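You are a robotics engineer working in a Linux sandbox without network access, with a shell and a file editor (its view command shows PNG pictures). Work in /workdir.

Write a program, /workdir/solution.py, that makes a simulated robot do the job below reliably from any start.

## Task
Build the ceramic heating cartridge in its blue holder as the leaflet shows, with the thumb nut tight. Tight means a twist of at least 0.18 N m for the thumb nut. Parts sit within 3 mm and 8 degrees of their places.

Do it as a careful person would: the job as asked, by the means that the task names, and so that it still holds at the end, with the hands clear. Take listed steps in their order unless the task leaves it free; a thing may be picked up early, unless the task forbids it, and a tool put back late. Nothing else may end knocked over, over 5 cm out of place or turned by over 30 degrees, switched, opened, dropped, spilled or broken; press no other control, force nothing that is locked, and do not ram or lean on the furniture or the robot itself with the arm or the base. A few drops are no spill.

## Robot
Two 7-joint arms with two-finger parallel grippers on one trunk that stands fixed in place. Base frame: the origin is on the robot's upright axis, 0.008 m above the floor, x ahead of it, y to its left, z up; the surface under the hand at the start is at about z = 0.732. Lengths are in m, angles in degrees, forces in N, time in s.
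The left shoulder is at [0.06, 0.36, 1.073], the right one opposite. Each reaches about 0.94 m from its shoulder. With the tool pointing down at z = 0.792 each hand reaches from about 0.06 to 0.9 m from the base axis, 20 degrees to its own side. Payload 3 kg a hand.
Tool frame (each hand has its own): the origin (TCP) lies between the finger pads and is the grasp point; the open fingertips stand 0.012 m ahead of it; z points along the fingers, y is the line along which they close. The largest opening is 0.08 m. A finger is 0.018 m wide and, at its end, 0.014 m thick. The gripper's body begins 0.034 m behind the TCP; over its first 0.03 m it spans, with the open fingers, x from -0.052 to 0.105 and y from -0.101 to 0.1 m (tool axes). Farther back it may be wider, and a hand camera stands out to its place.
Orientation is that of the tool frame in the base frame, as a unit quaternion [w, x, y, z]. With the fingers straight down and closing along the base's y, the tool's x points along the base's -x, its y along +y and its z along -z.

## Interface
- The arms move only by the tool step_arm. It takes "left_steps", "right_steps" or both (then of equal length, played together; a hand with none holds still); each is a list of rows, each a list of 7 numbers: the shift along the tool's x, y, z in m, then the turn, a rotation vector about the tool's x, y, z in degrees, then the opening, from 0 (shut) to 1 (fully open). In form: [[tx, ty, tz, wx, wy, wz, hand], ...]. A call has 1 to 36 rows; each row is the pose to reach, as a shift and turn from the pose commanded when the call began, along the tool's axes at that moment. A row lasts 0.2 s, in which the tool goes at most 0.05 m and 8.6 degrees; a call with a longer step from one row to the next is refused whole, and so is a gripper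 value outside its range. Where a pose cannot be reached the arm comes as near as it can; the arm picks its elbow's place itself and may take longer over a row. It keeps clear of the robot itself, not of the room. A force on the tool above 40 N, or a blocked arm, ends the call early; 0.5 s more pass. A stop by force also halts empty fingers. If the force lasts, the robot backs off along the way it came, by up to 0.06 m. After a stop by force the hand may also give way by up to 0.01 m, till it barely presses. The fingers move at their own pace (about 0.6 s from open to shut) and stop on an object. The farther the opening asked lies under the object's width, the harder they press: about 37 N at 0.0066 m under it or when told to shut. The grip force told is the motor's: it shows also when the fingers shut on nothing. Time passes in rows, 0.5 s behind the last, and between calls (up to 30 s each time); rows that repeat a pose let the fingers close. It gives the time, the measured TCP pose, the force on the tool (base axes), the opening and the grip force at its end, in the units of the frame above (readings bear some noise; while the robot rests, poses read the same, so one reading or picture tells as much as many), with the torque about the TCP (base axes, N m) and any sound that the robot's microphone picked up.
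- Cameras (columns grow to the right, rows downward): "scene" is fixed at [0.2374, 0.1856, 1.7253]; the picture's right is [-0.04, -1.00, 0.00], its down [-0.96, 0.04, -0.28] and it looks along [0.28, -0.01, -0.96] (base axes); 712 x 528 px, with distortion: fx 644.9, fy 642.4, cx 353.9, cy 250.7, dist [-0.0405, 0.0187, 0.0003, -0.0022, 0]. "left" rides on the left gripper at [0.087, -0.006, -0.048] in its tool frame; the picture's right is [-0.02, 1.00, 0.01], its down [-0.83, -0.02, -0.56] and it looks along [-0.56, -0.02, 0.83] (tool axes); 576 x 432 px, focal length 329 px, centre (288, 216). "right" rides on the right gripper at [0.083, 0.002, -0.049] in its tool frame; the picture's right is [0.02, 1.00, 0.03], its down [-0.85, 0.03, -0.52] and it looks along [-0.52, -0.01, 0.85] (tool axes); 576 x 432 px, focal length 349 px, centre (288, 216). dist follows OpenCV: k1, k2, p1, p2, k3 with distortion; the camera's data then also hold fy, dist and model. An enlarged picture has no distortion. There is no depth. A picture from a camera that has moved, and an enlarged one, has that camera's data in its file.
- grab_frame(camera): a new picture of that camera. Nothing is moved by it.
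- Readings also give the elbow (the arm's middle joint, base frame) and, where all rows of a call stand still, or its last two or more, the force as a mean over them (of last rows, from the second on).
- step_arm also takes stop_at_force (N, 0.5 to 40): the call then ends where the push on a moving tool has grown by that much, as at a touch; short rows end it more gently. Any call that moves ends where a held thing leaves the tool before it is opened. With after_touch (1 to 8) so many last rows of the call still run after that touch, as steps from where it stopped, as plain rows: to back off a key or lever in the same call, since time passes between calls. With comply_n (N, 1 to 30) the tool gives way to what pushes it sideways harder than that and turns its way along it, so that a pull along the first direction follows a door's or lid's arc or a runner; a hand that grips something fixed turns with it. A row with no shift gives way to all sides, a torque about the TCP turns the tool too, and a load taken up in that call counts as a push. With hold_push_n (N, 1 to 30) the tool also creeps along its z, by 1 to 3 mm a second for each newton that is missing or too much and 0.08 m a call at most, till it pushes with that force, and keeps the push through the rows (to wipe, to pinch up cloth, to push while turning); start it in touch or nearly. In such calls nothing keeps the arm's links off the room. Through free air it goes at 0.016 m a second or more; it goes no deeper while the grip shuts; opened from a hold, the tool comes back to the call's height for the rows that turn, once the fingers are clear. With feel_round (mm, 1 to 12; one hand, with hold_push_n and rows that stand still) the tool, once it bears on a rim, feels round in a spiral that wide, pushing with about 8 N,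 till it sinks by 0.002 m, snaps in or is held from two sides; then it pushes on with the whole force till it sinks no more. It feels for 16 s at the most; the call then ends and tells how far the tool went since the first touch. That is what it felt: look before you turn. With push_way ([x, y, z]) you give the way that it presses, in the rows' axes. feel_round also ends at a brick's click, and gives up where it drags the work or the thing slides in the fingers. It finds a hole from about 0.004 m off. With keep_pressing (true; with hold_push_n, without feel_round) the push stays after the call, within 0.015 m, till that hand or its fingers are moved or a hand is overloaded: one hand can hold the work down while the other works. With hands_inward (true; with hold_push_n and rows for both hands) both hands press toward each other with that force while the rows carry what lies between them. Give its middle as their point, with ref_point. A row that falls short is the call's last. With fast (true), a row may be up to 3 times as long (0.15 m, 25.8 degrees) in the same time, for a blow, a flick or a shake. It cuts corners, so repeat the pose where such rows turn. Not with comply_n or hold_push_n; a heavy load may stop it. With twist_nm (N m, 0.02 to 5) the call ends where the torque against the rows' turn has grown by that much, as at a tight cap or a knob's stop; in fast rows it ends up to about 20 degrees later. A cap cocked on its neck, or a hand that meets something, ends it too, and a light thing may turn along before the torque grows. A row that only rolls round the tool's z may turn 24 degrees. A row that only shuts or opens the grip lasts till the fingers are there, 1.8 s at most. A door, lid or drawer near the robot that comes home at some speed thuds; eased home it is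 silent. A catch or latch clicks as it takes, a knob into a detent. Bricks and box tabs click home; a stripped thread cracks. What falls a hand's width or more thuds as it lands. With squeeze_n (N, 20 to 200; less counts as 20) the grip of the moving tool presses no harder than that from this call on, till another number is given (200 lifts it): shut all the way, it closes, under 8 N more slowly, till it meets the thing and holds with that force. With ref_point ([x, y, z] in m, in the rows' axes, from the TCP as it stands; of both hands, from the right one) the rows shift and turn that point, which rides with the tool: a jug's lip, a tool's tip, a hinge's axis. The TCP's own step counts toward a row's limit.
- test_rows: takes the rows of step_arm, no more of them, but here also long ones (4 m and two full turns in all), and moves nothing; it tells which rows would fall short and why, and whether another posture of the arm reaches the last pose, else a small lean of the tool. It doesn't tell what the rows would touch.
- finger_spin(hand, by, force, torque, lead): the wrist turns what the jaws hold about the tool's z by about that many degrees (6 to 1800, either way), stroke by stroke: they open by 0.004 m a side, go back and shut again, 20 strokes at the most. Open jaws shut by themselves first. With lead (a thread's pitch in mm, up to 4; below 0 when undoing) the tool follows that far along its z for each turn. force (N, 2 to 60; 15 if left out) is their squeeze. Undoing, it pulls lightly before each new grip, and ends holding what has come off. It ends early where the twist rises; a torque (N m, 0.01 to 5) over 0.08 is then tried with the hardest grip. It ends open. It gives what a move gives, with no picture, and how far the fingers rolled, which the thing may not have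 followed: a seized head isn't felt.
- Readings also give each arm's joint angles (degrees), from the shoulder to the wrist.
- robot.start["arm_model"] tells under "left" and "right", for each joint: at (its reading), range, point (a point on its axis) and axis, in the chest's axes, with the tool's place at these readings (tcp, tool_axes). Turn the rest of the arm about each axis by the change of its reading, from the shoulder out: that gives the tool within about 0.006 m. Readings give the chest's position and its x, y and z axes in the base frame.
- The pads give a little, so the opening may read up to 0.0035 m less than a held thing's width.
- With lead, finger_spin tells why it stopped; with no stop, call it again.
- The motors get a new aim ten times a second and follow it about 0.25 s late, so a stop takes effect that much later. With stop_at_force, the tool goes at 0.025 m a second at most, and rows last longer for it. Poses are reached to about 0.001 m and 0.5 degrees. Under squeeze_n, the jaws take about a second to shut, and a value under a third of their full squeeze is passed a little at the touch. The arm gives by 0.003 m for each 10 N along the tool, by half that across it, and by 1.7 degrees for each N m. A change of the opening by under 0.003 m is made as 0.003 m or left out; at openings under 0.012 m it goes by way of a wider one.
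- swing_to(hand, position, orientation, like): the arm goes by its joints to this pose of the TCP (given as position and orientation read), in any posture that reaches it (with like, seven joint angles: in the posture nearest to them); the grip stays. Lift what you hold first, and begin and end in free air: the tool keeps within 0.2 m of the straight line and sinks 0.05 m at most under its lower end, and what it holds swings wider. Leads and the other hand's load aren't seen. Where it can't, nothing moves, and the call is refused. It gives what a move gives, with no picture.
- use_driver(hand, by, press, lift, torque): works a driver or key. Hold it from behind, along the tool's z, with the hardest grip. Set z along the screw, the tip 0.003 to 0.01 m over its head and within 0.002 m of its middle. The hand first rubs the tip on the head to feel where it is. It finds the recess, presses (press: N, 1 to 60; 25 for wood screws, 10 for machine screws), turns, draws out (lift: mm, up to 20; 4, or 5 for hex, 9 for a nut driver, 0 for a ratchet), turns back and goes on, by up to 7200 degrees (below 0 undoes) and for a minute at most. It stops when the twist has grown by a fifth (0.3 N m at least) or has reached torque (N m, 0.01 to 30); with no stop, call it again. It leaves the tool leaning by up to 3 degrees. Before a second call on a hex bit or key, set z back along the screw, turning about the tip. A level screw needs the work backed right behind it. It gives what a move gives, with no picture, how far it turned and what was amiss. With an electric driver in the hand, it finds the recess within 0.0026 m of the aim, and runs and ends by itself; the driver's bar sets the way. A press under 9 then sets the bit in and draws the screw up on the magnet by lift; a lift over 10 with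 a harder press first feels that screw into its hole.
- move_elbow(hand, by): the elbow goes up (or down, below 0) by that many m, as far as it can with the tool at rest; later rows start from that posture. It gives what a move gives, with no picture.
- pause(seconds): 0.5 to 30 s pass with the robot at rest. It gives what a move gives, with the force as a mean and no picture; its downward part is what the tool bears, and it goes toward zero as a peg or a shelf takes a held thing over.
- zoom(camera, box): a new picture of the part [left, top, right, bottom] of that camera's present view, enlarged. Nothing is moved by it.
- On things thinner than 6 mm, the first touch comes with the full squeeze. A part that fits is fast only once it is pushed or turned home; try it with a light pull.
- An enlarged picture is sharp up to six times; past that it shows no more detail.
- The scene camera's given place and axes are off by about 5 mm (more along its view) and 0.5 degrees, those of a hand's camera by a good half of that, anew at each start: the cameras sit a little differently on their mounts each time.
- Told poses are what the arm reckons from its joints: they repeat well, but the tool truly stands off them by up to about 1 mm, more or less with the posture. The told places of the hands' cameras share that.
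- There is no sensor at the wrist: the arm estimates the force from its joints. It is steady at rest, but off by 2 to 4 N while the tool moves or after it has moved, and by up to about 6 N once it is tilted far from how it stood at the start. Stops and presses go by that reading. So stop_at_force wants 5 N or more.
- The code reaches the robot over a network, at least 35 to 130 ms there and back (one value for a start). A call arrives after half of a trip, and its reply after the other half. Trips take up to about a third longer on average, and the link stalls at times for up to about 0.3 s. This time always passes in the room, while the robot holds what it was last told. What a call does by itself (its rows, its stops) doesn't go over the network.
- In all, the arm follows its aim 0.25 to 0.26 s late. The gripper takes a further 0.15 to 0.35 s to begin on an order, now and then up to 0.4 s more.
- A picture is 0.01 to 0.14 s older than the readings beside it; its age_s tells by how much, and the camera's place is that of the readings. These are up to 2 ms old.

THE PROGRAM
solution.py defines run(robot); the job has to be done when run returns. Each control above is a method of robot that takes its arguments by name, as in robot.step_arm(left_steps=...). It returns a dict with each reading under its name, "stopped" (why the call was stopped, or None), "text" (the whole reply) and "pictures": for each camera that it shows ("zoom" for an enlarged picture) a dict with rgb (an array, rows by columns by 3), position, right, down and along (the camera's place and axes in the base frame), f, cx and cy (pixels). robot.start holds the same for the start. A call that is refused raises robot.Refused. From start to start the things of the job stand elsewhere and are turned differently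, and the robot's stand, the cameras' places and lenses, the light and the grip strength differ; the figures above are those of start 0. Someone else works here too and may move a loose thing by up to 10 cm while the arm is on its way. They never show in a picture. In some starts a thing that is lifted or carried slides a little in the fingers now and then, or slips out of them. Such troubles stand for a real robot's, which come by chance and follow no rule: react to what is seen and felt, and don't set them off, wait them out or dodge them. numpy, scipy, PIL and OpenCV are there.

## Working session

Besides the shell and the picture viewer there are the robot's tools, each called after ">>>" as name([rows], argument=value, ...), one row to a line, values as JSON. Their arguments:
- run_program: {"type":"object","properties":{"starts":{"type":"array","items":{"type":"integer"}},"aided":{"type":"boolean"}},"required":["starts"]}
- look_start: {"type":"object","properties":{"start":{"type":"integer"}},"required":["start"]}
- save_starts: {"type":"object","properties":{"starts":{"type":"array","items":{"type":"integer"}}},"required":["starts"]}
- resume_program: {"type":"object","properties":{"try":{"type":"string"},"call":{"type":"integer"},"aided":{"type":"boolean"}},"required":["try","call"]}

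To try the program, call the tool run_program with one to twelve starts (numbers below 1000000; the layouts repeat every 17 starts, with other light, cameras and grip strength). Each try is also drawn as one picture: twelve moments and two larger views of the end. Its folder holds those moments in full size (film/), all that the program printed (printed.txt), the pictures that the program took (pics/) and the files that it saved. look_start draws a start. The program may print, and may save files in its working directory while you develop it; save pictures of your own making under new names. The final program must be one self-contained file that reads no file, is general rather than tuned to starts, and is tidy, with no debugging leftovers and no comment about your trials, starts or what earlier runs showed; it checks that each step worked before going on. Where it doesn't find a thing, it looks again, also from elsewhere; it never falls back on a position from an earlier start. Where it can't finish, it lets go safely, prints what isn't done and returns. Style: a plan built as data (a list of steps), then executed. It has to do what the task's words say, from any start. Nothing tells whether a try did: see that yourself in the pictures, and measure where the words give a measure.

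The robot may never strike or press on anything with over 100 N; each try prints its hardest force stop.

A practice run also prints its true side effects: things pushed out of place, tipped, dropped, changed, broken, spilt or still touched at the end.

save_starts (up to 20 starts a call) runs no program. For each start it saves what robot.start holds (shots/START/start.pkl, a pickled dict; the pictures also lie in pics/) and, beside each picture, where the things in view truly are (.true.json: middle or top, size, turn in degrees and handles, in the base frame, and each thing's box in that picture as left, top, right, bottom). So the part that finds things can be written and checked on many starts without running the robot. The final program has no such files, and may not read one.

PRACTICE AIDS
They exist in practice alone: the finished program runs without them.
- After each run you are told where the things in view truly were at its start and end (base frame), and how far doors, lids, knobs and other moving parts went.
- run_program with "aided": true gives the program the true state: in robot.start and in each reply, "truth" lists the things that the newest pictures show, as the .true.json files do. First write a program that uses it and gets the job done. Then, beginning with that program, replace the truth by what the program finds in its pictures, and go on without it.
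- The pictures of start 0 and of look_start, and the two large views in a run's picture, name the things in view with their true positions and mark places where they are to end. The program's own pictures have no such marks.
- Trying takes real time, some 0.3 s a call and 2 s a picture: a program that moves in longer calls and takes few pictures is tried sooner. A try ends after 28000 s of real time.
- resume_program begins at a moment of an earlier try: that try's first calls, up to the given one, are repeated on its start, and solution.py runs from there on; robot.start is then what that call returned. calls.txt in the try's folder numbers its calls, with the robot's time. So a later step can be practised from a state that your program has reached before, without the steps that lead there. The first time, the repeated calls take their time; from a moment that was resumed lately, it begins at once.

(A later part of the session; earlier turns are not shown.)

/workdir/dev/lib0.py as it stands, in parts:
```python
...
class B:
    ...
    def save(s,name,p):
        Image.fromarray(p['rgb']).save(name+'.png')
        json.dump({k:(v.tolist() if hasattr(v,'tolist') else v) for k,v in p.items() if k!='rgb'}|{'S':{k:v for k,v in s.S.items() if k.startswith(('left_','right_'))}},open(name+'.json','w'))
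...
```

>>> run_program(starts=[160,161,162,163,164,165,166,167,168,169,170,171])

```text
start 160: the program ran to its end; ended at 834 s after 526 calls; force stops 0; side effects: none; picture: runs/058_start160/film.png
truly, at the start (base frame, m): terminal head middle [0.707, 0.321, 0.843], turned 66.0 degrees; white spacer middle [0.738, 0.033, 0.756], turned 140.0 degrees; white spacer middle [0.723, -0.222, 0.756], turned 104.0 degrees; wound segment middle [0.742, 0.122, 0.756], turned 75.0 degrees; wound segment middle [0.632, -0.074, 0.756], turned -64.0 degrees; wound segment middle [0.69, 0.185, 0.756], turned -88.0 degrees; wound segment middle [0.737, -0.078, 0.756], turned 2.0 degrees; brown end piece middle [0.62, -0.144, 0.754], turned -106.0 degrees; thick washer middle [0.391, -0.101, 0.749], turned 158.0 degrees; thumb nut middle [0.451, -0.009, 0.754], turned 100.0 degrees; copper short element middle [0.78, -0.406, 0.81], turned -101.0 degrees; round cover middle [0.655, -0.587, 0.909], turned -101.0 degrees; small boiler middle [0.666, -0.589, 0.82], turned -101.0 degrees
truly, at the end (base frame, m): terminal head middle [0.642, 0.057, 0.851], turned 77.0 degrees; white spacer middle [0.642, 0.056, 0.812], turned 76.0 degrees; white spacer middle [0.642, 0.058, 0.791], turned 77.0 degrees; wound segment middle [0.643, 0.057, 0.877], turned 79.0 degrees; wound segment middle [0.642, 0.057, 0.834], turned -101.0 degrees; wound segment middle [0.642, 0.056, 0.856], turned -103.0 degrees; wound segment middle [0.643, 0.057, 0.899], turned 78.0 degrees; brown end piece middle [0.643, 0.057, 0.918], turned -104.0 degrees; thick washer middle [0.643, 0.057, 0.931], turned 153.0 degrees; thumb nut middle [0.642, 0.057, 0.944], turned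 -66.0 degrees; round cover middle [0.655, -0.587, 0.909], turned -101.0 degrees; small boiler middle [0.666, -0.589, 0.82], turned -101.0 degrees; copper short element middle [0.78, -0.406, 0.81], turned -101.0 degrees
Trouble with 'put a white spacer on the rod': the left arm was stopped on its way: stopped in row 7 (left hand): the held thing left the tool; the commanded pose is now the measured one
The thumb nut withstands 0.45 N m.

start 161: the program ran to its end; ended at 727 s after 478 calls; force stops 0; side effects: none; picture: runs/058_start161/film.png
truly, at the start (base frame, m): terminal head middle [0.567, 0.274, 0.828], turned -10.0 degrees; white spacer middle [0.462, 0.064, 0.741], turned -59.0 degrees; white spacer middle [0.63, -0.21, 0.741], turned 171.0 degrees; wound segment middle [0.564, 0.13, 0.741], turned 173.0 degrees; wound segment middle [0.725, 0.244, 0.741], turned 87.0 degrees; wound segment middle [0.698, -0.064, 0.741], turned -144.0 degrees; wound segment middle [0.791, 0.077, 0.741], turned -16.0 degrees; brown end piece middle [0.503, 0.137, 0.739], turned -27.0 degrees; thick washer middle [0.763, 0.199, 0.734], turned 50.0 degrees; thumb nut middle [0.624, -0.126, 0.739], turned 80.0 degrees; copper short element middle [0.814, -0.36, 0.796], turned -97.0 degrees; small boiler middle [0.713, -0.55, 0.805], turned -97.0 degrees; cartridge leaflet middle [0.968, 0.07, 0.871], turned -96.0 degrees
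truly, at the end (base frame, m): terminal head middle [0.646, 0.092, 0.836], turned -99.0 degrees; white spacer middle [0.646, 0.093, 0.776], turned -98.0 degrees; white spacer middle [0.645, 0.093, 0.797], turned -99.0 degrees; wound segment middle [0.646, 0.092, 0.862], turned 80.0 degrees; wound segment middle [0.646, 0.093, 0.841], turned 81.0 degrees; wound segment middle [0.646, 0.092, 0.819], turned -98.0 degrees; wound segment middle [0.646, 0.092, 0.884], turned -100.0 degrees; brown end piece middle [0.646, 0.092, 0.903], turned -99.0 degrees; thick washer middle [0.646, 0.092, 0.916], turned 70.0 degrees; thumb nut middle [0.646, 0.092, 0.929], turned -65.0 degrees; round cover middle [0.702, -0.549, 0.894], turned -97.0 degrees; small boiler middle [0.713, -0.55, 0.805], turned -97.0 degrees
Trouble with 'put a thick washer on the rod': the left arm was stopped on its way: stopped in row 10 (left hand): the held thing left the tool; the commanded pose is now the measured one
The thumb nut withstands 0.43 N m.

start 162: the program ran to its end; ended at 612 s after 420 calls; force stops 0; side effects: none; picture: runs/058_start162/film.png
truly, at the start (base frame, m): terminal head middle [0.548, 0.478, 0.849], turned 127.0 degrees; white spacer middle [0.682, 0.306, 0.755], turned -24.0 degrees; white spacer middle [0.544, 0.398, 0.755], turned -60.0 degrees; wound segment middle [0.402, 0.294, 0.755], turned -12.0 degrees; wound segment middle [0.581, 0.144, 0.755], turned -21.0 degrees; wound segment middle [0.733, 0.566, 0.755], turned -149.0 degrees; wound segment middle [0.445, 0.217, 0.755], turned 76.0 degrees; brown end piece middle [0.729, -0.081, 0.753], turned -115.0 degrees; thick washer middle [0.65, 0.049, 0.748], turned 58.0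 degrees; thumb nut middle [0.465, 0.014, 0.753], turned 144.0 degrees; copper short element middle [0.869, -0.134, 0.811], turned -82.0 degrees; cartridge leaflet middle [0.873, 0.243, 0.878], turned -85.0 degrees
truly, at the end (base frame, m): terminal head middle [0.588, 0.26, 0.857], turned 96.0 degrees; wound segment middle [0.588, 0.26, 0.908], turned 96.0 degrees; brown end piece middle [0.588, 0.26, 0.929], turned -85.0 degrees; thick washer middle [0.588, 0.26, 0.943], turned 56.0 degrees; thumb nut middle [0.588, 0.26, 0.956], turned 80.0 degrees; round cover middle [0.809, -0.345, 0.912], turned -82.0 degrees
The thumb nut withstands 0.41 N m.

start 163: the program ran to its end; ended at 704 s after 450 calls; force stops 0; side effects: none; picture: runs/058_start163/film.png
truly, at the start (base frame, m): terminal head middle [0.327, 0.345, 0.857], turned 43.0 degrees; white spacer middle [0.34, 0.171, 0.761], turned -93.0 degrees; white spacer middle [0.595, 0.025, 0.761], turned -44.0 degrees; wound segment middle [0.452, 0.422, 0.761], turned -14.0 degrees; wound segment middle [0.542, 0.399, 0.761], turned 109.0 degrees; wound segment middle [0.667, 0.505, 0.761], turned -81.0 degrees; wound segment middle [0.594, 0.339, 0.761], turned -16.0 degrees; brown end piece middle [0.483, -0.058, 0.759], turned -3.0 degrees; thick washer middle [0.625, 0.298, 0.753], turned 131.0 degrees; thumb nut middle [0.561, -0.058, 0.759], turned -102.0 degrees; cartridge leaflet middle [0.813, 0.123, 0.879], turned -92.0 degrees; copper short element middle [0.769, -0.18, 0.815], turned -85.0 degrees
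truly, at the end (base frame, m): terminal head middle [0.509, 0.227, 0.866], turned 93.0 degrees; white spacer middle [0.508, 0.227, 0.8], turned -87.0 degrees; white spacer middle [0.509, 0.227, 0.823], turned -88.0 degrees; wound segment middle [0.509, 0.227, 0.895], turned -87.0 degrees; wound segment middle [0.509, 0.226, 0.871], turned 93.0 degrees; wound segment middle [0.508, 0.226, 0.847], turned -87.0 degrees; wound segment middle [0.51, 0.226, 0.918], turned -86.0 degrees; brown end piece middle [0.509, 0.227, 0.94], turned 93.0 degrees; thick washer middle [0.509, 0.226, 0.954], turned 128.0 degrees; thumb nut middle [0.509, 0.227, 0.968], turned -93.0 degrees; round cover middle [0.699, -0.388, 0.914], turned -85.0 degrees; small boiler middle [0.709, -0.387, 0.824], turned -85.0 degrees
The thumb nut withstands 0.48 N m.

start 164: the program ran to its end; ended at 736 s after 474 calls; force stops 0; side effects: none; picture: runs/058_start164/film.png
truly, at the start (base frame, m): terminal head middle [0.422, 0.539, 0.839], turned 114.0 degrees; white spacer middle [0.497, 0.499, 0.75], turned 107.0 degrees; white spacer middle [0.713, 0.515, 0.75], turned -80.0 degrees; wound segment middle [0.673, 0.02, 0.75], turned 32.0 degrees; wound segment middle [0.485, 0.37, 0.75], turned 100.0 degrees; wound segment middle [0.564, 0.236, 0.75], turned 122.0 degrees; wound segment middle [0.711, 0.372, 0.75], turned 154.0 degrees; brown end piece middle [0.649, 0.487, 0.748], turned -170.0 degrees; thick washer middle [0.569, 0.127, 0.743], turned -90.0 degrees; thumb nut middle [0.658, 0.302, 0.748], turned -2.0 degrees
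truly, at the end (base frame, m): terminal head middle [0.565, 0.383, 0.847], turned 99.0 degrees; white spacer middle [0.564, 0.383, 0.786], turned 98.0 degrees; white spacer middle [0.565, 0.383, 0.808], turned -82.0 degrees; wound segment middle [0.565, 0.383, 0.851], turned 99.0 degrees; wound segment middle [0.565, 0.383, 0.873], turned 98.0 degrees; wound segment middle [0.565, 0.383, 0.83], turned 97.0 degrees; wound segment middle [0.565, 0.383, 0.895], turned 97.0 degrees; brown end piece middle [0.565, 0.383, 0.915], turned -81.0 degrees; thick washer middle [0.565, 0.383, 0.928], turned -87.0 degrees; thumb nut middle [0.565, 0.383, 0.941], turned -129.0 degrees
The thumb nut withstands 0.36 N m.

start 165: the program ran to its end; ended at 760 s after 481 calls; force stops 0; side effects: none; picture: runs/058_start165/film.png
truly, at the start (base frame, m): terminal head middle [0.372, 0.215, 0.834], turned -98.0 degrees; white spacer middle [0.405, 0.459, 0.747], turned 175.0 degrees; white spacer middle [0.443, 0.265, 0.747], turned 124.0 degrees; wound segment middle [0.636, -0.08, 0.747], turned -40.0 degrees; wound segment middle [0.445, 0.035, 0.747], turned -50.0 degrees; wound segment middle [0.537, 0.356, 0.747], turned 90.0 degrees; wound segment middle [0.533, 0.096, 0.747], turned 56.0 degrees; brown end piece middle [0.445, 0.34, 0.745], turned -16.0 degrees; thick washer middle [0.611, 0.261, 0.74], turned -85.0 degrees; thumb nut middle [0.542, -0.012, 0.745], turned -121.0 degrees; copper short element middle [0.772, -0.187, 0.802], turned -85.0 degrees; round cover middle [0.702, -0.394, 0.901], turned -85.0 degrees
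truly, at the end (base frame, m): terminal head middle [0.512, 0.22, 0.841], turned -87.0 degrees; white spacer middle [0.512, 0.22, 0.782], turned 95.0 degrees; white spacer middle [0.512, 0.22, 0.803], turned 94.0 degrees; wound segment middle [0.511, 0.221, 0.846], turned -87.0 degrees; wound segment middle [0.511, 0.22, 0.867], turned -88.0 degrees; wound segment middle [0.511, 0.221, 0.889], turned 92.0 degrees; wound segment middle [0.512, 0.221, 0.824], turned 93.0 degrees; brown end piece middle [0.511, 0.221, 0.908], turned -87.0 degrees; thick washer middle [0.511, 0.22, 0.921], turned -88.0 degrees; thumb nut middle [0.512, 0.22, 0.933], turned 145.0 degrees; round cover middle [0.702, -0.394, 0.901], turned -85.0 degrees; small boiler middle [0.713, -0.393, 0.812], turned -85.0 degrees; cartridge leaflet middle [0.796, 0.313, 0.869], turned -83.0 degrees
The thumb nut withstands 0.34 N m.

start 166: the program ran to its end; ended at 698 s after 468 calls; force stops 0; side effects: none; picture: runs/058_start166/film.png
truly, at the start (base frame, m): terminal head middle [0.668, 0.412, 0.854], turned -24.0 degrees; white spacer middle [0.502, 0.449, 0.758], turned -9.0 degrees; white spacer middle [0.42, -0.065, 0.758], turned -78.0 degrees; wound segment middle [0.423, 0.307, 0.758], turned -152.0 degrees; wound segment middle [0.713, 0.312, 0.758], turned -154.0 degrees; wound segment middle [0.634, 0.154, 0.758], turned 147.0 degrees; wound segment middle [0.568, -0.091, 0.758], turned 123.0 degrees; brown end piece middle [0.442, 0.168, 0.756], turned -11.0 degrees; thick washer middle [0.451, 0.03, 0.751], turned -61.0 degrees; thumb nut middle [0.416, 0.221, 0.756], turned 103.0 degrees; copper short element middle [0.765, -0.197, 0.811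], turned -91.0 degrees; round cover middle [0.672, -0.395, 0.908], turned -91.0 degrees; small boiler middle [0.682, -0.396, 0.82], turned -91.0 degrees
truly, at the end (base frame, m): terminal head middle [0.553, 0.237, 0.862], turned -93.0 degrees; white spacer middle [0.553, 0.237, 0.82], turned 86.0 degrees; white spacer middle [0.552, 0.237, 0.797], turned -93.0 degrees; wound segment middle [0.553, 0.237, 0.868], turned -93.0 degrees; wound segment middle [0.553, 0.237, 0.915], turned -93.0 degrees; wound segment middle [0.553, 0.237, 0.891], turned 88.0 degrees; wound segment middle [0.553, 0.237, 0.844], turned 86.0 degrees; brown end piece middle [0.553, 0.237, 0.936], turned -93.0 degrees; thick washer middle [0.553, 0.237, 0.95], turned -61.0 degrees; thumb nut middle [0.553, 0.237, 0.964], turned 81.0 degrees; round cover middle [0.672, -0.395, 0.908], turned -91.0 degrees; small boiler middle [0.682, -0.396, 0.82], turned -91.0 degrees
The thumb nut withstands 0.26 N m.

start 167: the program ran to its end; ended at 696 s after 467 calls; force stops 0; side effects: none; picture: runs/058_start167/film.png
truly, at the start (base frame, m): terminal head middle [0.57, 0.3, 0.837], turned 6.0 degrees; white spacer middle [0.437, 0.231, 0.752], turned 98.0 degrees; white spacer middle [0.472, 0.29, 0.752], turned 171.0 degrees; wound segment middle [0.55, -0.086, 0.752], turned -86.0 degrees; wound segment middle [0.592, 0.084, 0.752], turned -34.0 degrees; wound segment middle [0.624, -0.029, 0.752], turned -167.0 degrees; wound segment middle [0.538, 0.045, 0.752], turned 130.0 degrees; brown end piece middle [0.713, 0.311, 0.75], turned 84.0 degrees; thick washer middle [0.679, 0.151, 0.745], turned -148.0 degrees; thumb nut middle [0.56, 0.362, 0.75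], turned 109.0 degrees
truly, at the end (base frame, m): terminal head middle [0.57, 0.203, 0.845], turned 91.0 degrees; white spacer middle [0.571, 0.202, 0.786], turned 93.0 degrees; white spacer middle [0.571, 0.204, 0.807], turned -90.0 degrees; wound segment middle [0.57, 0.204, 0.828], turned -90.0 degrees; wound segment middle [0.571, 0.203, 0.87], turned -90.0 degrees; wound segment middle [0.57, 0.203, 0.891], turned -90.0 degrees; wound segment middle [0.57, 0.204, 0.849], turned 90.0 degrees; brown end piece middle [0.571, 0.204, 0.91], turned 89.0 degrees; thick washer middle [0.571, 0.204, 0.923], turned -152.0 degrees; thumb nut middle [0.57, 0.203, 0.935], turned -134.0 degrees; round cover middle [0.73, -0.42, 0.903], turned -87.0 degrees; small boiler middle [0.74, -0.42, 0.816], turned -87.0 degrees
The thumb nut withstands 0.34 N m.

start 168: the program ran to its end; ended at 747 s after 477 calls; force stops 0; side effects: none; picture: runs/058_start168/film.png
truly, at the start (base frame, m): terminal head middle [0.599, 0.609, 0.841], turned 152.0 degrees; white spacer middle [0.757, 0.208, 0.752], turned -164.0 degrees; white spacer middle [0.601, 0.261, 0.752], turned 168.0 degrees; wound segment middle [0.663, 0.438, 0.752], turned -11.0 degrees; wound segment middle [0.453, 0.298, 0.752], turned 152.0 degrees; wound segment middle [0.448, 0.613, 0.752], turned -172.0 degrees; wound segment middle [0.638, 0.126, 0.752], turned -20.0 degrees; brown end piece middle [0.661, 0.279, 0.75], turned -98.0 degrees; thick washer middle [0.576, 0.486, 0.745], turned -34.0 degrees; thumb nut middle [0.438, 0.392, 0.75], turned -19.0 degrees; copper short element middle [0.887, -0.005, 0.809], turned -75.0 degrees
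truly, at the end (base frame, m): terminal head middle [0.564, 0.355, 0.849], turned 103.0 degrees; white spacer middle [0.564, 0.355, 0.788], turned -78.0 degrees; white spacer middle [0.564, 0.355, 0.81], turned -78.0 degrees; wound segment middle [0.564, 0.354, 0.898], turned -77.0 degrees; wound segment middle [0.563, 0.355, 0.832], turned 102.0 degrees; wound segment middle [0.564, 0.354, 0.876], turned 102.0 degrees; wound segment middle [0.564, 0.355, 0.854], turned -78.0 degrees; brown end piece middle [0.564, 0.354, 0.918], turned -78.0 degrees; thick washer middle [0.564, 0.354, 0.931], turned -36.0 degrees; thumb nut middle [0.564, 0.355, 0.944], turned 76.0 degrees
The thumb nut withstands 0.41 N m.

start 169: the program ran to its end; ended at 753 s after 550 calls; force stops 0; side effects: none; picture: runs/058_start169/film.png
truly, at the start (base frame, m): terminal head middle [0.775, 0.107, 0.834], turned 85.0 degrees; white spacer middle [0.636, 0.204, 0.746], turned -118.0 degrees; white spacer middle [0.402, 0.006, 0.746], turned 81.0 degrees; wound segment middle [0.6, -0.057, 0.746], turned 14.0 degrees; wound segment middle [0.523, 0.101, 0.746], turned 127.0 degrees; wound segment middle [0.799, -0.183, 0.746], turned -45.0 degrees; wound segment middle [0.457, 0.15, 0.746], turned -34.0 degrees; brown end piece middle [0.723, 0.026, 0.745], turned 140.0 degrees; thick washer middle [0.507, -0.144, 0.74], turned 65.0 degrees; thumb nut middle [0.582, 0.337, 0.745], turned 164.0 degrees; copper short element middle [0.771, -0.384, 0.803], turned -98.0 degrees
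truly, at the end (base frame, m): terminal head middle [0.615, 0.073, 0.842], turned 80.0 degrees; white spacer middle [0.615, 0.073, 0.782], turned -101.0 degrees; white spacer middle [0.615, 0.073, 0.803], turned 79.0 degrees; wound segment middle [0.615, 0.072, 0.846], turned 79.0 degrees; wound segment middle [0.616, 0.072, 0.868], turned 79.0 degrees; wound segment middle [0.615, 0.072, 0.889], turned -100.0 degrees; wound segment middle [0.615, 0.074, 0.825], turned 80.0 degrees; brown end piece middle [0.615, 0.073, 0.909], turned 79.0 degrees; thick washer middle [0.615, 0.072, 0.922], turned 48.0 degrees; thumb nut middle [0.615, 0.073, 0.934], turned 88.0 degrees; round cover middle [0.653, -0.569, 0.905], turned -98.0 degrees; small boiler middle [0.664, -0.571, 0.813], turned -98.0 degrees; copper short element middle [0.771, -0.384, 0.803], turned -98.0 degrees
Trouble with 'put a wound segment on the rod': the wound segment is not in the fingers
Trouble with 'put a thick washer on the rod': the left arm was stopped on its way: stopped in row 5 (left hand): the held thing left the tool; the commanded pose is now the measured one
The thumb nut withstands 0.44 N m.

start 170: the program ran to its end; ended at 733 s after 484 calls; force stops 0; side effects: none; picture: runs/058_start170/film.png
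truly, at the start (base frame, m): terminal head middle [0.581, 0.374, 0.832], turned 145.0 degrees; white spacer middle [0.455, 0.036, 0.743], turned -6.0 degrees; white spacer middle [0.549, -0.019, 0.743], turned -20.0 degrees; wound segment middle [0.642, 0.276, 0.743], turned -119.0 degrees; wound segment middle [0.456, 0.297, 0.743], turned -61.0 degrees; wound segment middle [0.594, 0.135, 0.743], turned -146.0 degrees; wound segment middle [0.675, 0.063, 0.743], turned 99.0 degrees; brown end piece middle [0.417, 0.139, 0.741], turned 7.0 degrees; thick washer middle [0.763, -0.013, 0.736], turned 139.0 degrees; thumb nut middle [0.679, 0.159, 0.741], turned 83.0 degrees; copper short element middle [0.776, -0.207, 0.798], turned -88.0 degrees; small boiler middle [0.705, -0.41, 0.808], turned -88.0 degrees; cartridge leaflet middle [0.851, 0.294, 0.868], turned -84.0 degrees
truly, at the end (base frame, m): terminal head middle [0.539, 0.214, 0.841], turned 90.0 degrees; white spacer middle [0.539, 0.213, 0.801], turned -90.0 degrees; white spacer middle [0.539, 0.214, 0.779], turned -90.0 degrees; wound segment middle [0.539, 0.214, 0.89], turned -93.0 degrees; wound segment middle [0.54, 0.214, 0.867], turned -90.0 degrees; wound segment middle [0.539, 0.213, 0.845], turned -87.0 degrees; wound segment middle [0.539, 0.214, 0.823], turned 89.0 degrees; brown end piece middle [0.539, 0.214, 0.91], turned 89.0 degrees; thick washer middle [0.54, 0.214, 0.923], turned 138.0 degrees; thumb nut middle [0.539, 0.214, 0.936], turned -151.0 degrees; round cover middle [0.694, -0.411, 0.898], turned -88.0 degrees; small boiler middle [0.705, -0.41, 0.808], turned -88.0 degrees; cartridge leaflet middle [0.851, 0.294, 0.868], turned -84.0 degrees
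The thumb nut withstands 0.37 N m.

start 171: the program ran to its end; ended at 709 s after 452 calls; force stops 0; side effects: none; picture: runs/058_start171/film.png
truly, at the start (base frame, m): terminal head middle [0.487, 0.299, 0.844], turned 32.0 degrees; white spacer middle [0.526, 0.437, 0.749], turned 0.0 degrees; white spacer middle [0.652, 0.352, 0.749], turned -136.0 degrees; wound segment middle [0.445, 0.01, 0.749], turned -142.0 degrees; wound segment middle [0.585, 0.115, 0.749], turned 157.0 degrees; wound segment middle [0.445, 0.42, 0.749], turned -104.0 degrees; wound segment middle [0.631, 0.146, 0.749], turned -117.0 degrees; brown end piece middle [0.588, 0.486, 0.747], turned -3.0 degrees; thick washer middle [0.708, 0.016, 0.742], turned 120.0 degrees; thumb nut middle [0.356, 0.538, 0.747], turned 14.0 degrees; round cover middle [0.83, -0.276, 0.904], turned -79.0 degrees; copper short element middle [0.879, -0.063, 0.804], turned -79.0 degrees; small boiler middle [0.84, -0.274, 0.814], turned -79.0 degrees
truly, at the end (base frame, m): terminal head middle [0.58, 0.317, 0.852], turned 99.0 degrees; white spacer middle [0.58, 0.316, 0.787], turned -81.0 degrees; white spacer middle [0.58, 0.317, 0.811], turned -78.0 degrees; wound segment middle [0.581, 0.316, 0.881], turned -81.0 degrees; wound segment middle [0.581, 0.317, 0.857], turned 99.0 degrees; wound segment middle [0.581, 0.317, 0.834], turned -81.0 degrees; wound segment middle [0.58, 0.317, 0.904], turned -81.0 degrees; brown end piece middle [0.581, 0.317, 0.925], turned -81.0 degrees; thick washer middle [0.58, 0.317, 0.939], turned 114.0 degrees; thumb nut middle [0.58, 0.317, 0.953], turned -132.0 degrees; cartridge leaflet middle [0.847, 0.398, 0.88], turned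 -79.0 degrees
The thumb nut withstands 0.44 N m.
```

```bash
cd /workdir && grep "find_top_part" runs/058_start162/log.txt | cut -c1-130; grep -A200 "finger_spin" runs/058_start166/log.txt | grep -v "^ " | sed -E 's/.*(finger_spin|step_arm).* yaw ([-0-9.]+).* w=([0-9.]+) g=([0-9.]+).* M=([-0-9.]+) q=\[[^]]*\](.*)/\2 w\3 M\5\6/' | cut -c1-150 | tr '\n' ';' | tr -s ' ' | cut -c1-2600; python3 - <<'E'
from PIL import Image
im=Image.open('/workdir/runs/058_start162/film.png'); im.crop((0,400,1280,1000)).save('/tmp/m.png')
E
```

```text
  fit#108 find_top_part terminal head <[588.52 260.26 751.9 ] yaw 98.3 tilt 0.1> sup 0.82 moved [0.56 0.66 0.15] [0.82, 0.82, 0.82
  fit#115 find_top_part white spacer <[588.52 260.71 781.11] yaw 97.9 tilt 0.0> sup 0.65 moved [ 0.48  0.32 -0.08] [0.65]
  fit#121 find_top_part white spacer <[587.92 259.61 804.37] yaw 98.0 tilt 0.0> sup 0.68 moved [-0.1  -0.02  0.06] [0.68]
  fit#129 find_top_part wound segment <[587.72 259.74 827.41] yaw 98.0 tilt 0.0> sup 0.83 moved [ 0.1   0.07 -0.02] [0.83]
  fit#137 find_top_part wound segment <[589.15 260.98 850.32] yaw 98.6 tilt 0.0> sup 0.72 moved [ 0.23 -0.3  -0.23] [0.72]
  fit#144 find_top_part wound segment <[588.33 259.71 873.41] yaw 100.8 tilt 0.0> sup 0.70 moved [-0.02 -0.2  -0.27] [0.7]
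  fit#156 find_top_part wound segment <[587.93 260.97 896.51] yaw 98.1 tilt 0.0> sup 0.75 moved [-0.02  0.1  -0.29] [0.75]
  fit#168 find_top_part brown end piece <[588.57 260.56 919.75] yaw 97.9 tilt 0.0> sup 0.94 moved [ 0.34 -0.2  -0.17] [0.94]
  fit#177 find_top_part thick washer <[586.99 260.89 939.29] yaw 98.3 tilt 0.0> sup 0.89 moved [-0.19  0.08  0.44] [0.89]
  fit#185 find_top_part thumb nut <[587.27 260.42 952.03] yaw 98.3 tilt 0.0> sup 0.94 moved [-3.13 -0.01  4.78] [0.94, 0.92, 0.94]
  fit#186 find_top_part thumb nut <[587.23 260.34 952.05] yaw 98.3 tilt 0.0> sup 0.91 moved [-3.18 -0.09  4.79] [0.91, 0.92, 0.91]
  fit#187 find_top_part thumb nut <[587.94 260.24 949.03] yaw 98.3 tilt 0.0> sup 0.97 moved [-0.64  1.09  1.78] [0.97, 0.97, 0.97]
  fit#188 find_top_part thumb nut <[588.11 260.06 946.5 ] yaw 98.3 tilt 0.0> sup 0.94 moved [ 0.25 -0.5  -0.75] [0.94]
  fit#189 find_top_part thumb nut <[588.14 259.96 946.5 ] yaw 98.3 tilt 0.0> sup 0.95 moved [ 0.28 -0.61 -0.76] [0.95, 0.95, 0.96]
  fit#190 find_top_part thumb nut <[588.63 259.83 946.38] yaw 98.4 tilt 0.0> sup 0.97 moved [-0.3  -0.39 -0.88] [0.97]
160.8 w42.6 M0.14 ['fingers rolled: 1040.0', 'strokes: 7'];160.8 w42.6 M0.15 ;-59.1 w42.6 M0.05 ;-58.8 w42.6 M-0.01 ;-58.5 w42.6 M0.09 ;160.7 w43.6 M0.09 ['fingers rolled: 1040.0', 'strokes: 7'];160.7 w43.6 M0.08 ;-59.0 w43.6 M0.0 ;-58.7 w43.6 M0.06 ;-58.8 w43.6 M0.0 ;-83.1 w42.5 M0.0 the twist at the wrist rose to the torque asked for ['fingers rolled: 418.0', 'strokes: 5', 'stopped: the twist at the wrist rose to ;-83.1 w42.5 M-0.01 ;-59.7 w42.5 M-0.08 ;-58.7 w42.5 M0.06 ;-58.7 w42.5 M0.26 ;-63.3 w42.5 M0.16 ;-68.7 w42.5 M0.12 ;-74.2 w42.5 M0.08 ;-78.6 w42.5 M0.04 ;-83.8 w42.5 M0.17 ;-88.9 w42.5 M0.25 ;-93.5 w42.5 M0.16 ;-98.6 w42.5 M-0.04 ;-103.6 w42.5 M0.06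 ;-108.7 w42.5 M0.08 ;-113.9 w42.5 M0.2 ;-118.9 w42.5 M0.09 ;-123.5 w42.5 M0.16 ;-128.6 w42.5 M0.03 ;-133.7 w42.5 M0.06 ;-138.8 w42.5 M0.03 ;-143.6 w42.5 M0.08 ;-148.8 w42.5 M-0.02 ;-58.6 w42.5 M0.02 ;-58.4 w27.4 M0.02 ;-63.6 w27.6 M0.24 ;-68.7 w27.6 M0.07 ;-73.7 w27.6 M0.07 ;-79.1 w27.0 M0.13 ;-83.7 w26.7 M0.02 ;-88.4 w26.4 M0.23 ;-93.4 w26.4 M0.28 ;-98.6 w26.4 M0.39 ;-103.6 w26.4 M0.32 ;-108.6 w26.4 M0.41 ;-113.5 w26.4 M0.37 ;-118.7 w26.5 M0.36 ;-123.7 w26.4 M0.43 ;-128.6 w26.4 M0.46 ;-133.8 w26.7 M0.4 ;-138.8 w27.2 M0.14 ;-143.9 w27.6 M0.22 ;-148.6 w27.6 M0.18 ;-149.1 w41.6 M-0.02 ;-59.0 w41.6 M0.11 ;-59.0 w26.4 M0.14 ;-63.2 w26.7 M0.41 ;-68.8 w27.2 M0.29 ;-73.6 w27.6 M0.22 ;-78.7 w27.6 M0.18 ;-83.7 w27.6 M0.0 ;-89.1 w27.2 M-0.07 ;-94.0 w26.7 M-0.09 ;-97.9 w26.5 M0.26 ;-103.6 w27.0 M0.21 ;-109.0 w27.6 M0.3 ;-113.6 w27.6 M0.19 ;-119.2 w27.6 M0.06 ;-123.7 w27.3 M0.09 ;-129.1 w26.8 M0.04 ;-133.3 w26.5 M0.33 ;-138.2 w26.9 M0.2 ;-144.0 w27.4 M0.18 ;-148.9 w27.6 M0.14 ;-148.9 w41.6 M-0.02 ;-58.7 w41.6 M0.13 ;-58.8 w26.5 M0.08 ;-63.1 w26.5 M0.51 ;-68.7 w27.0 M0.31 ;-73.7 w27.6 M0.3 ;-78.9 w27.6 M0.22 ;-84.0 w27.6 M0.18 ;-88.9 w27.3 M0.1 ;-93.9 w26.8 M0.02 ;-98.0 w26.5 M0.24 ;-103.6 w27.0 M0.38 ;-108.4 w27.3 M0.25 ;-113.9 w27.6 M0.15 ;-119.1 w27.6 M0.16 ;-123.9 w27.4 M0.11 ;-128.8 w27.0 M0.12 ;-133.6 w26.5 M-0.02 ;-138.2 w26.7 M0.29 ;-143.6 w27.3 M0.34 ;-149.0 w27.6 M0.12 ;-149.0 w41.5 M-0.05 ;PRINT The thumb nut withstands 0.26 N m. [964s];-149.0 w41.5 M0.07 ;PRINT Done: screw the thumb nut tight [965s];20.0 w80.0 M-0.19 ;-44.9 w41.5 M0.03 ;PRINT Done: take the hands away [967s];
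```

View /tmp/m.png

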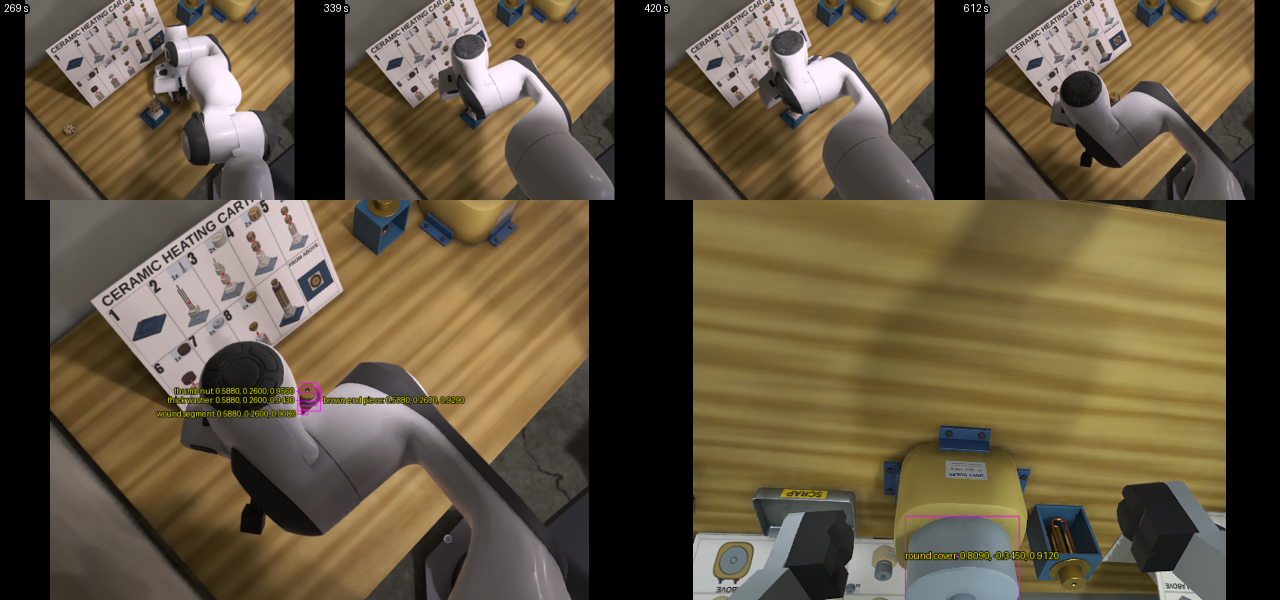

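```bash
cd /workdir && OMP_NUM_THREADS=1 timeout 560 python3 dev/mock.py 2 3 > /tmp/mock23.txt; wc -l < /tmp/mock23.txt; grep "FAIL\|bad [1-9]" /tmp/mock23.txt | cut -c1-260
```

```text
34
(11, 2) ter15 whi45 >Lwhi0 >Lwhi0 whi45 wou45 wou15 wou0 FAIL neither hand can get at the wound segment [([136.0, -397.0], [771.0, 15.0])] rows 659 bad 0 7s
(18, 2) ter0 whi45 whi45 wou45 wou0 wou0 wou15 bro0 thi15 FAIL neither hand can get at the thumb nut [([-174.0, 315.0], [349.0, 592.0])] rows 870 bad 0 6s
(26, 2) ter0 whi45 >Lwhi30 >Lwhi30 whi45 wou45 wou45 wou0 FAIL neither hand can get at the wound segment [([236.0, 262.0], [789.0, 552.0])] rows 701 bad 0 6s
(23, 3) ter0 whi45 whi45 wou45 wou45 wou0 wou-10 FAIL neither hand can get at the brown end piece [([279.0, -237.0], [880.0, 170.0])] rows 688 bad 0 9s
(24, 3) ter0 >Lwhi-20 >Lwhi-20 whi45 FAIL the left arm has no free way to [ 480.  209. 1092.] [([159.0, -59.0], [784.0, -34.0])] rows 300 bad 0 7s
(25, 3) ter0 whi45 whi45 wou45 wou0 wou30 FAIL neither hand can get at the wound segment [([165.0, 28.0], [814.0, 98.0])] rows 583 bad 0 22s
```

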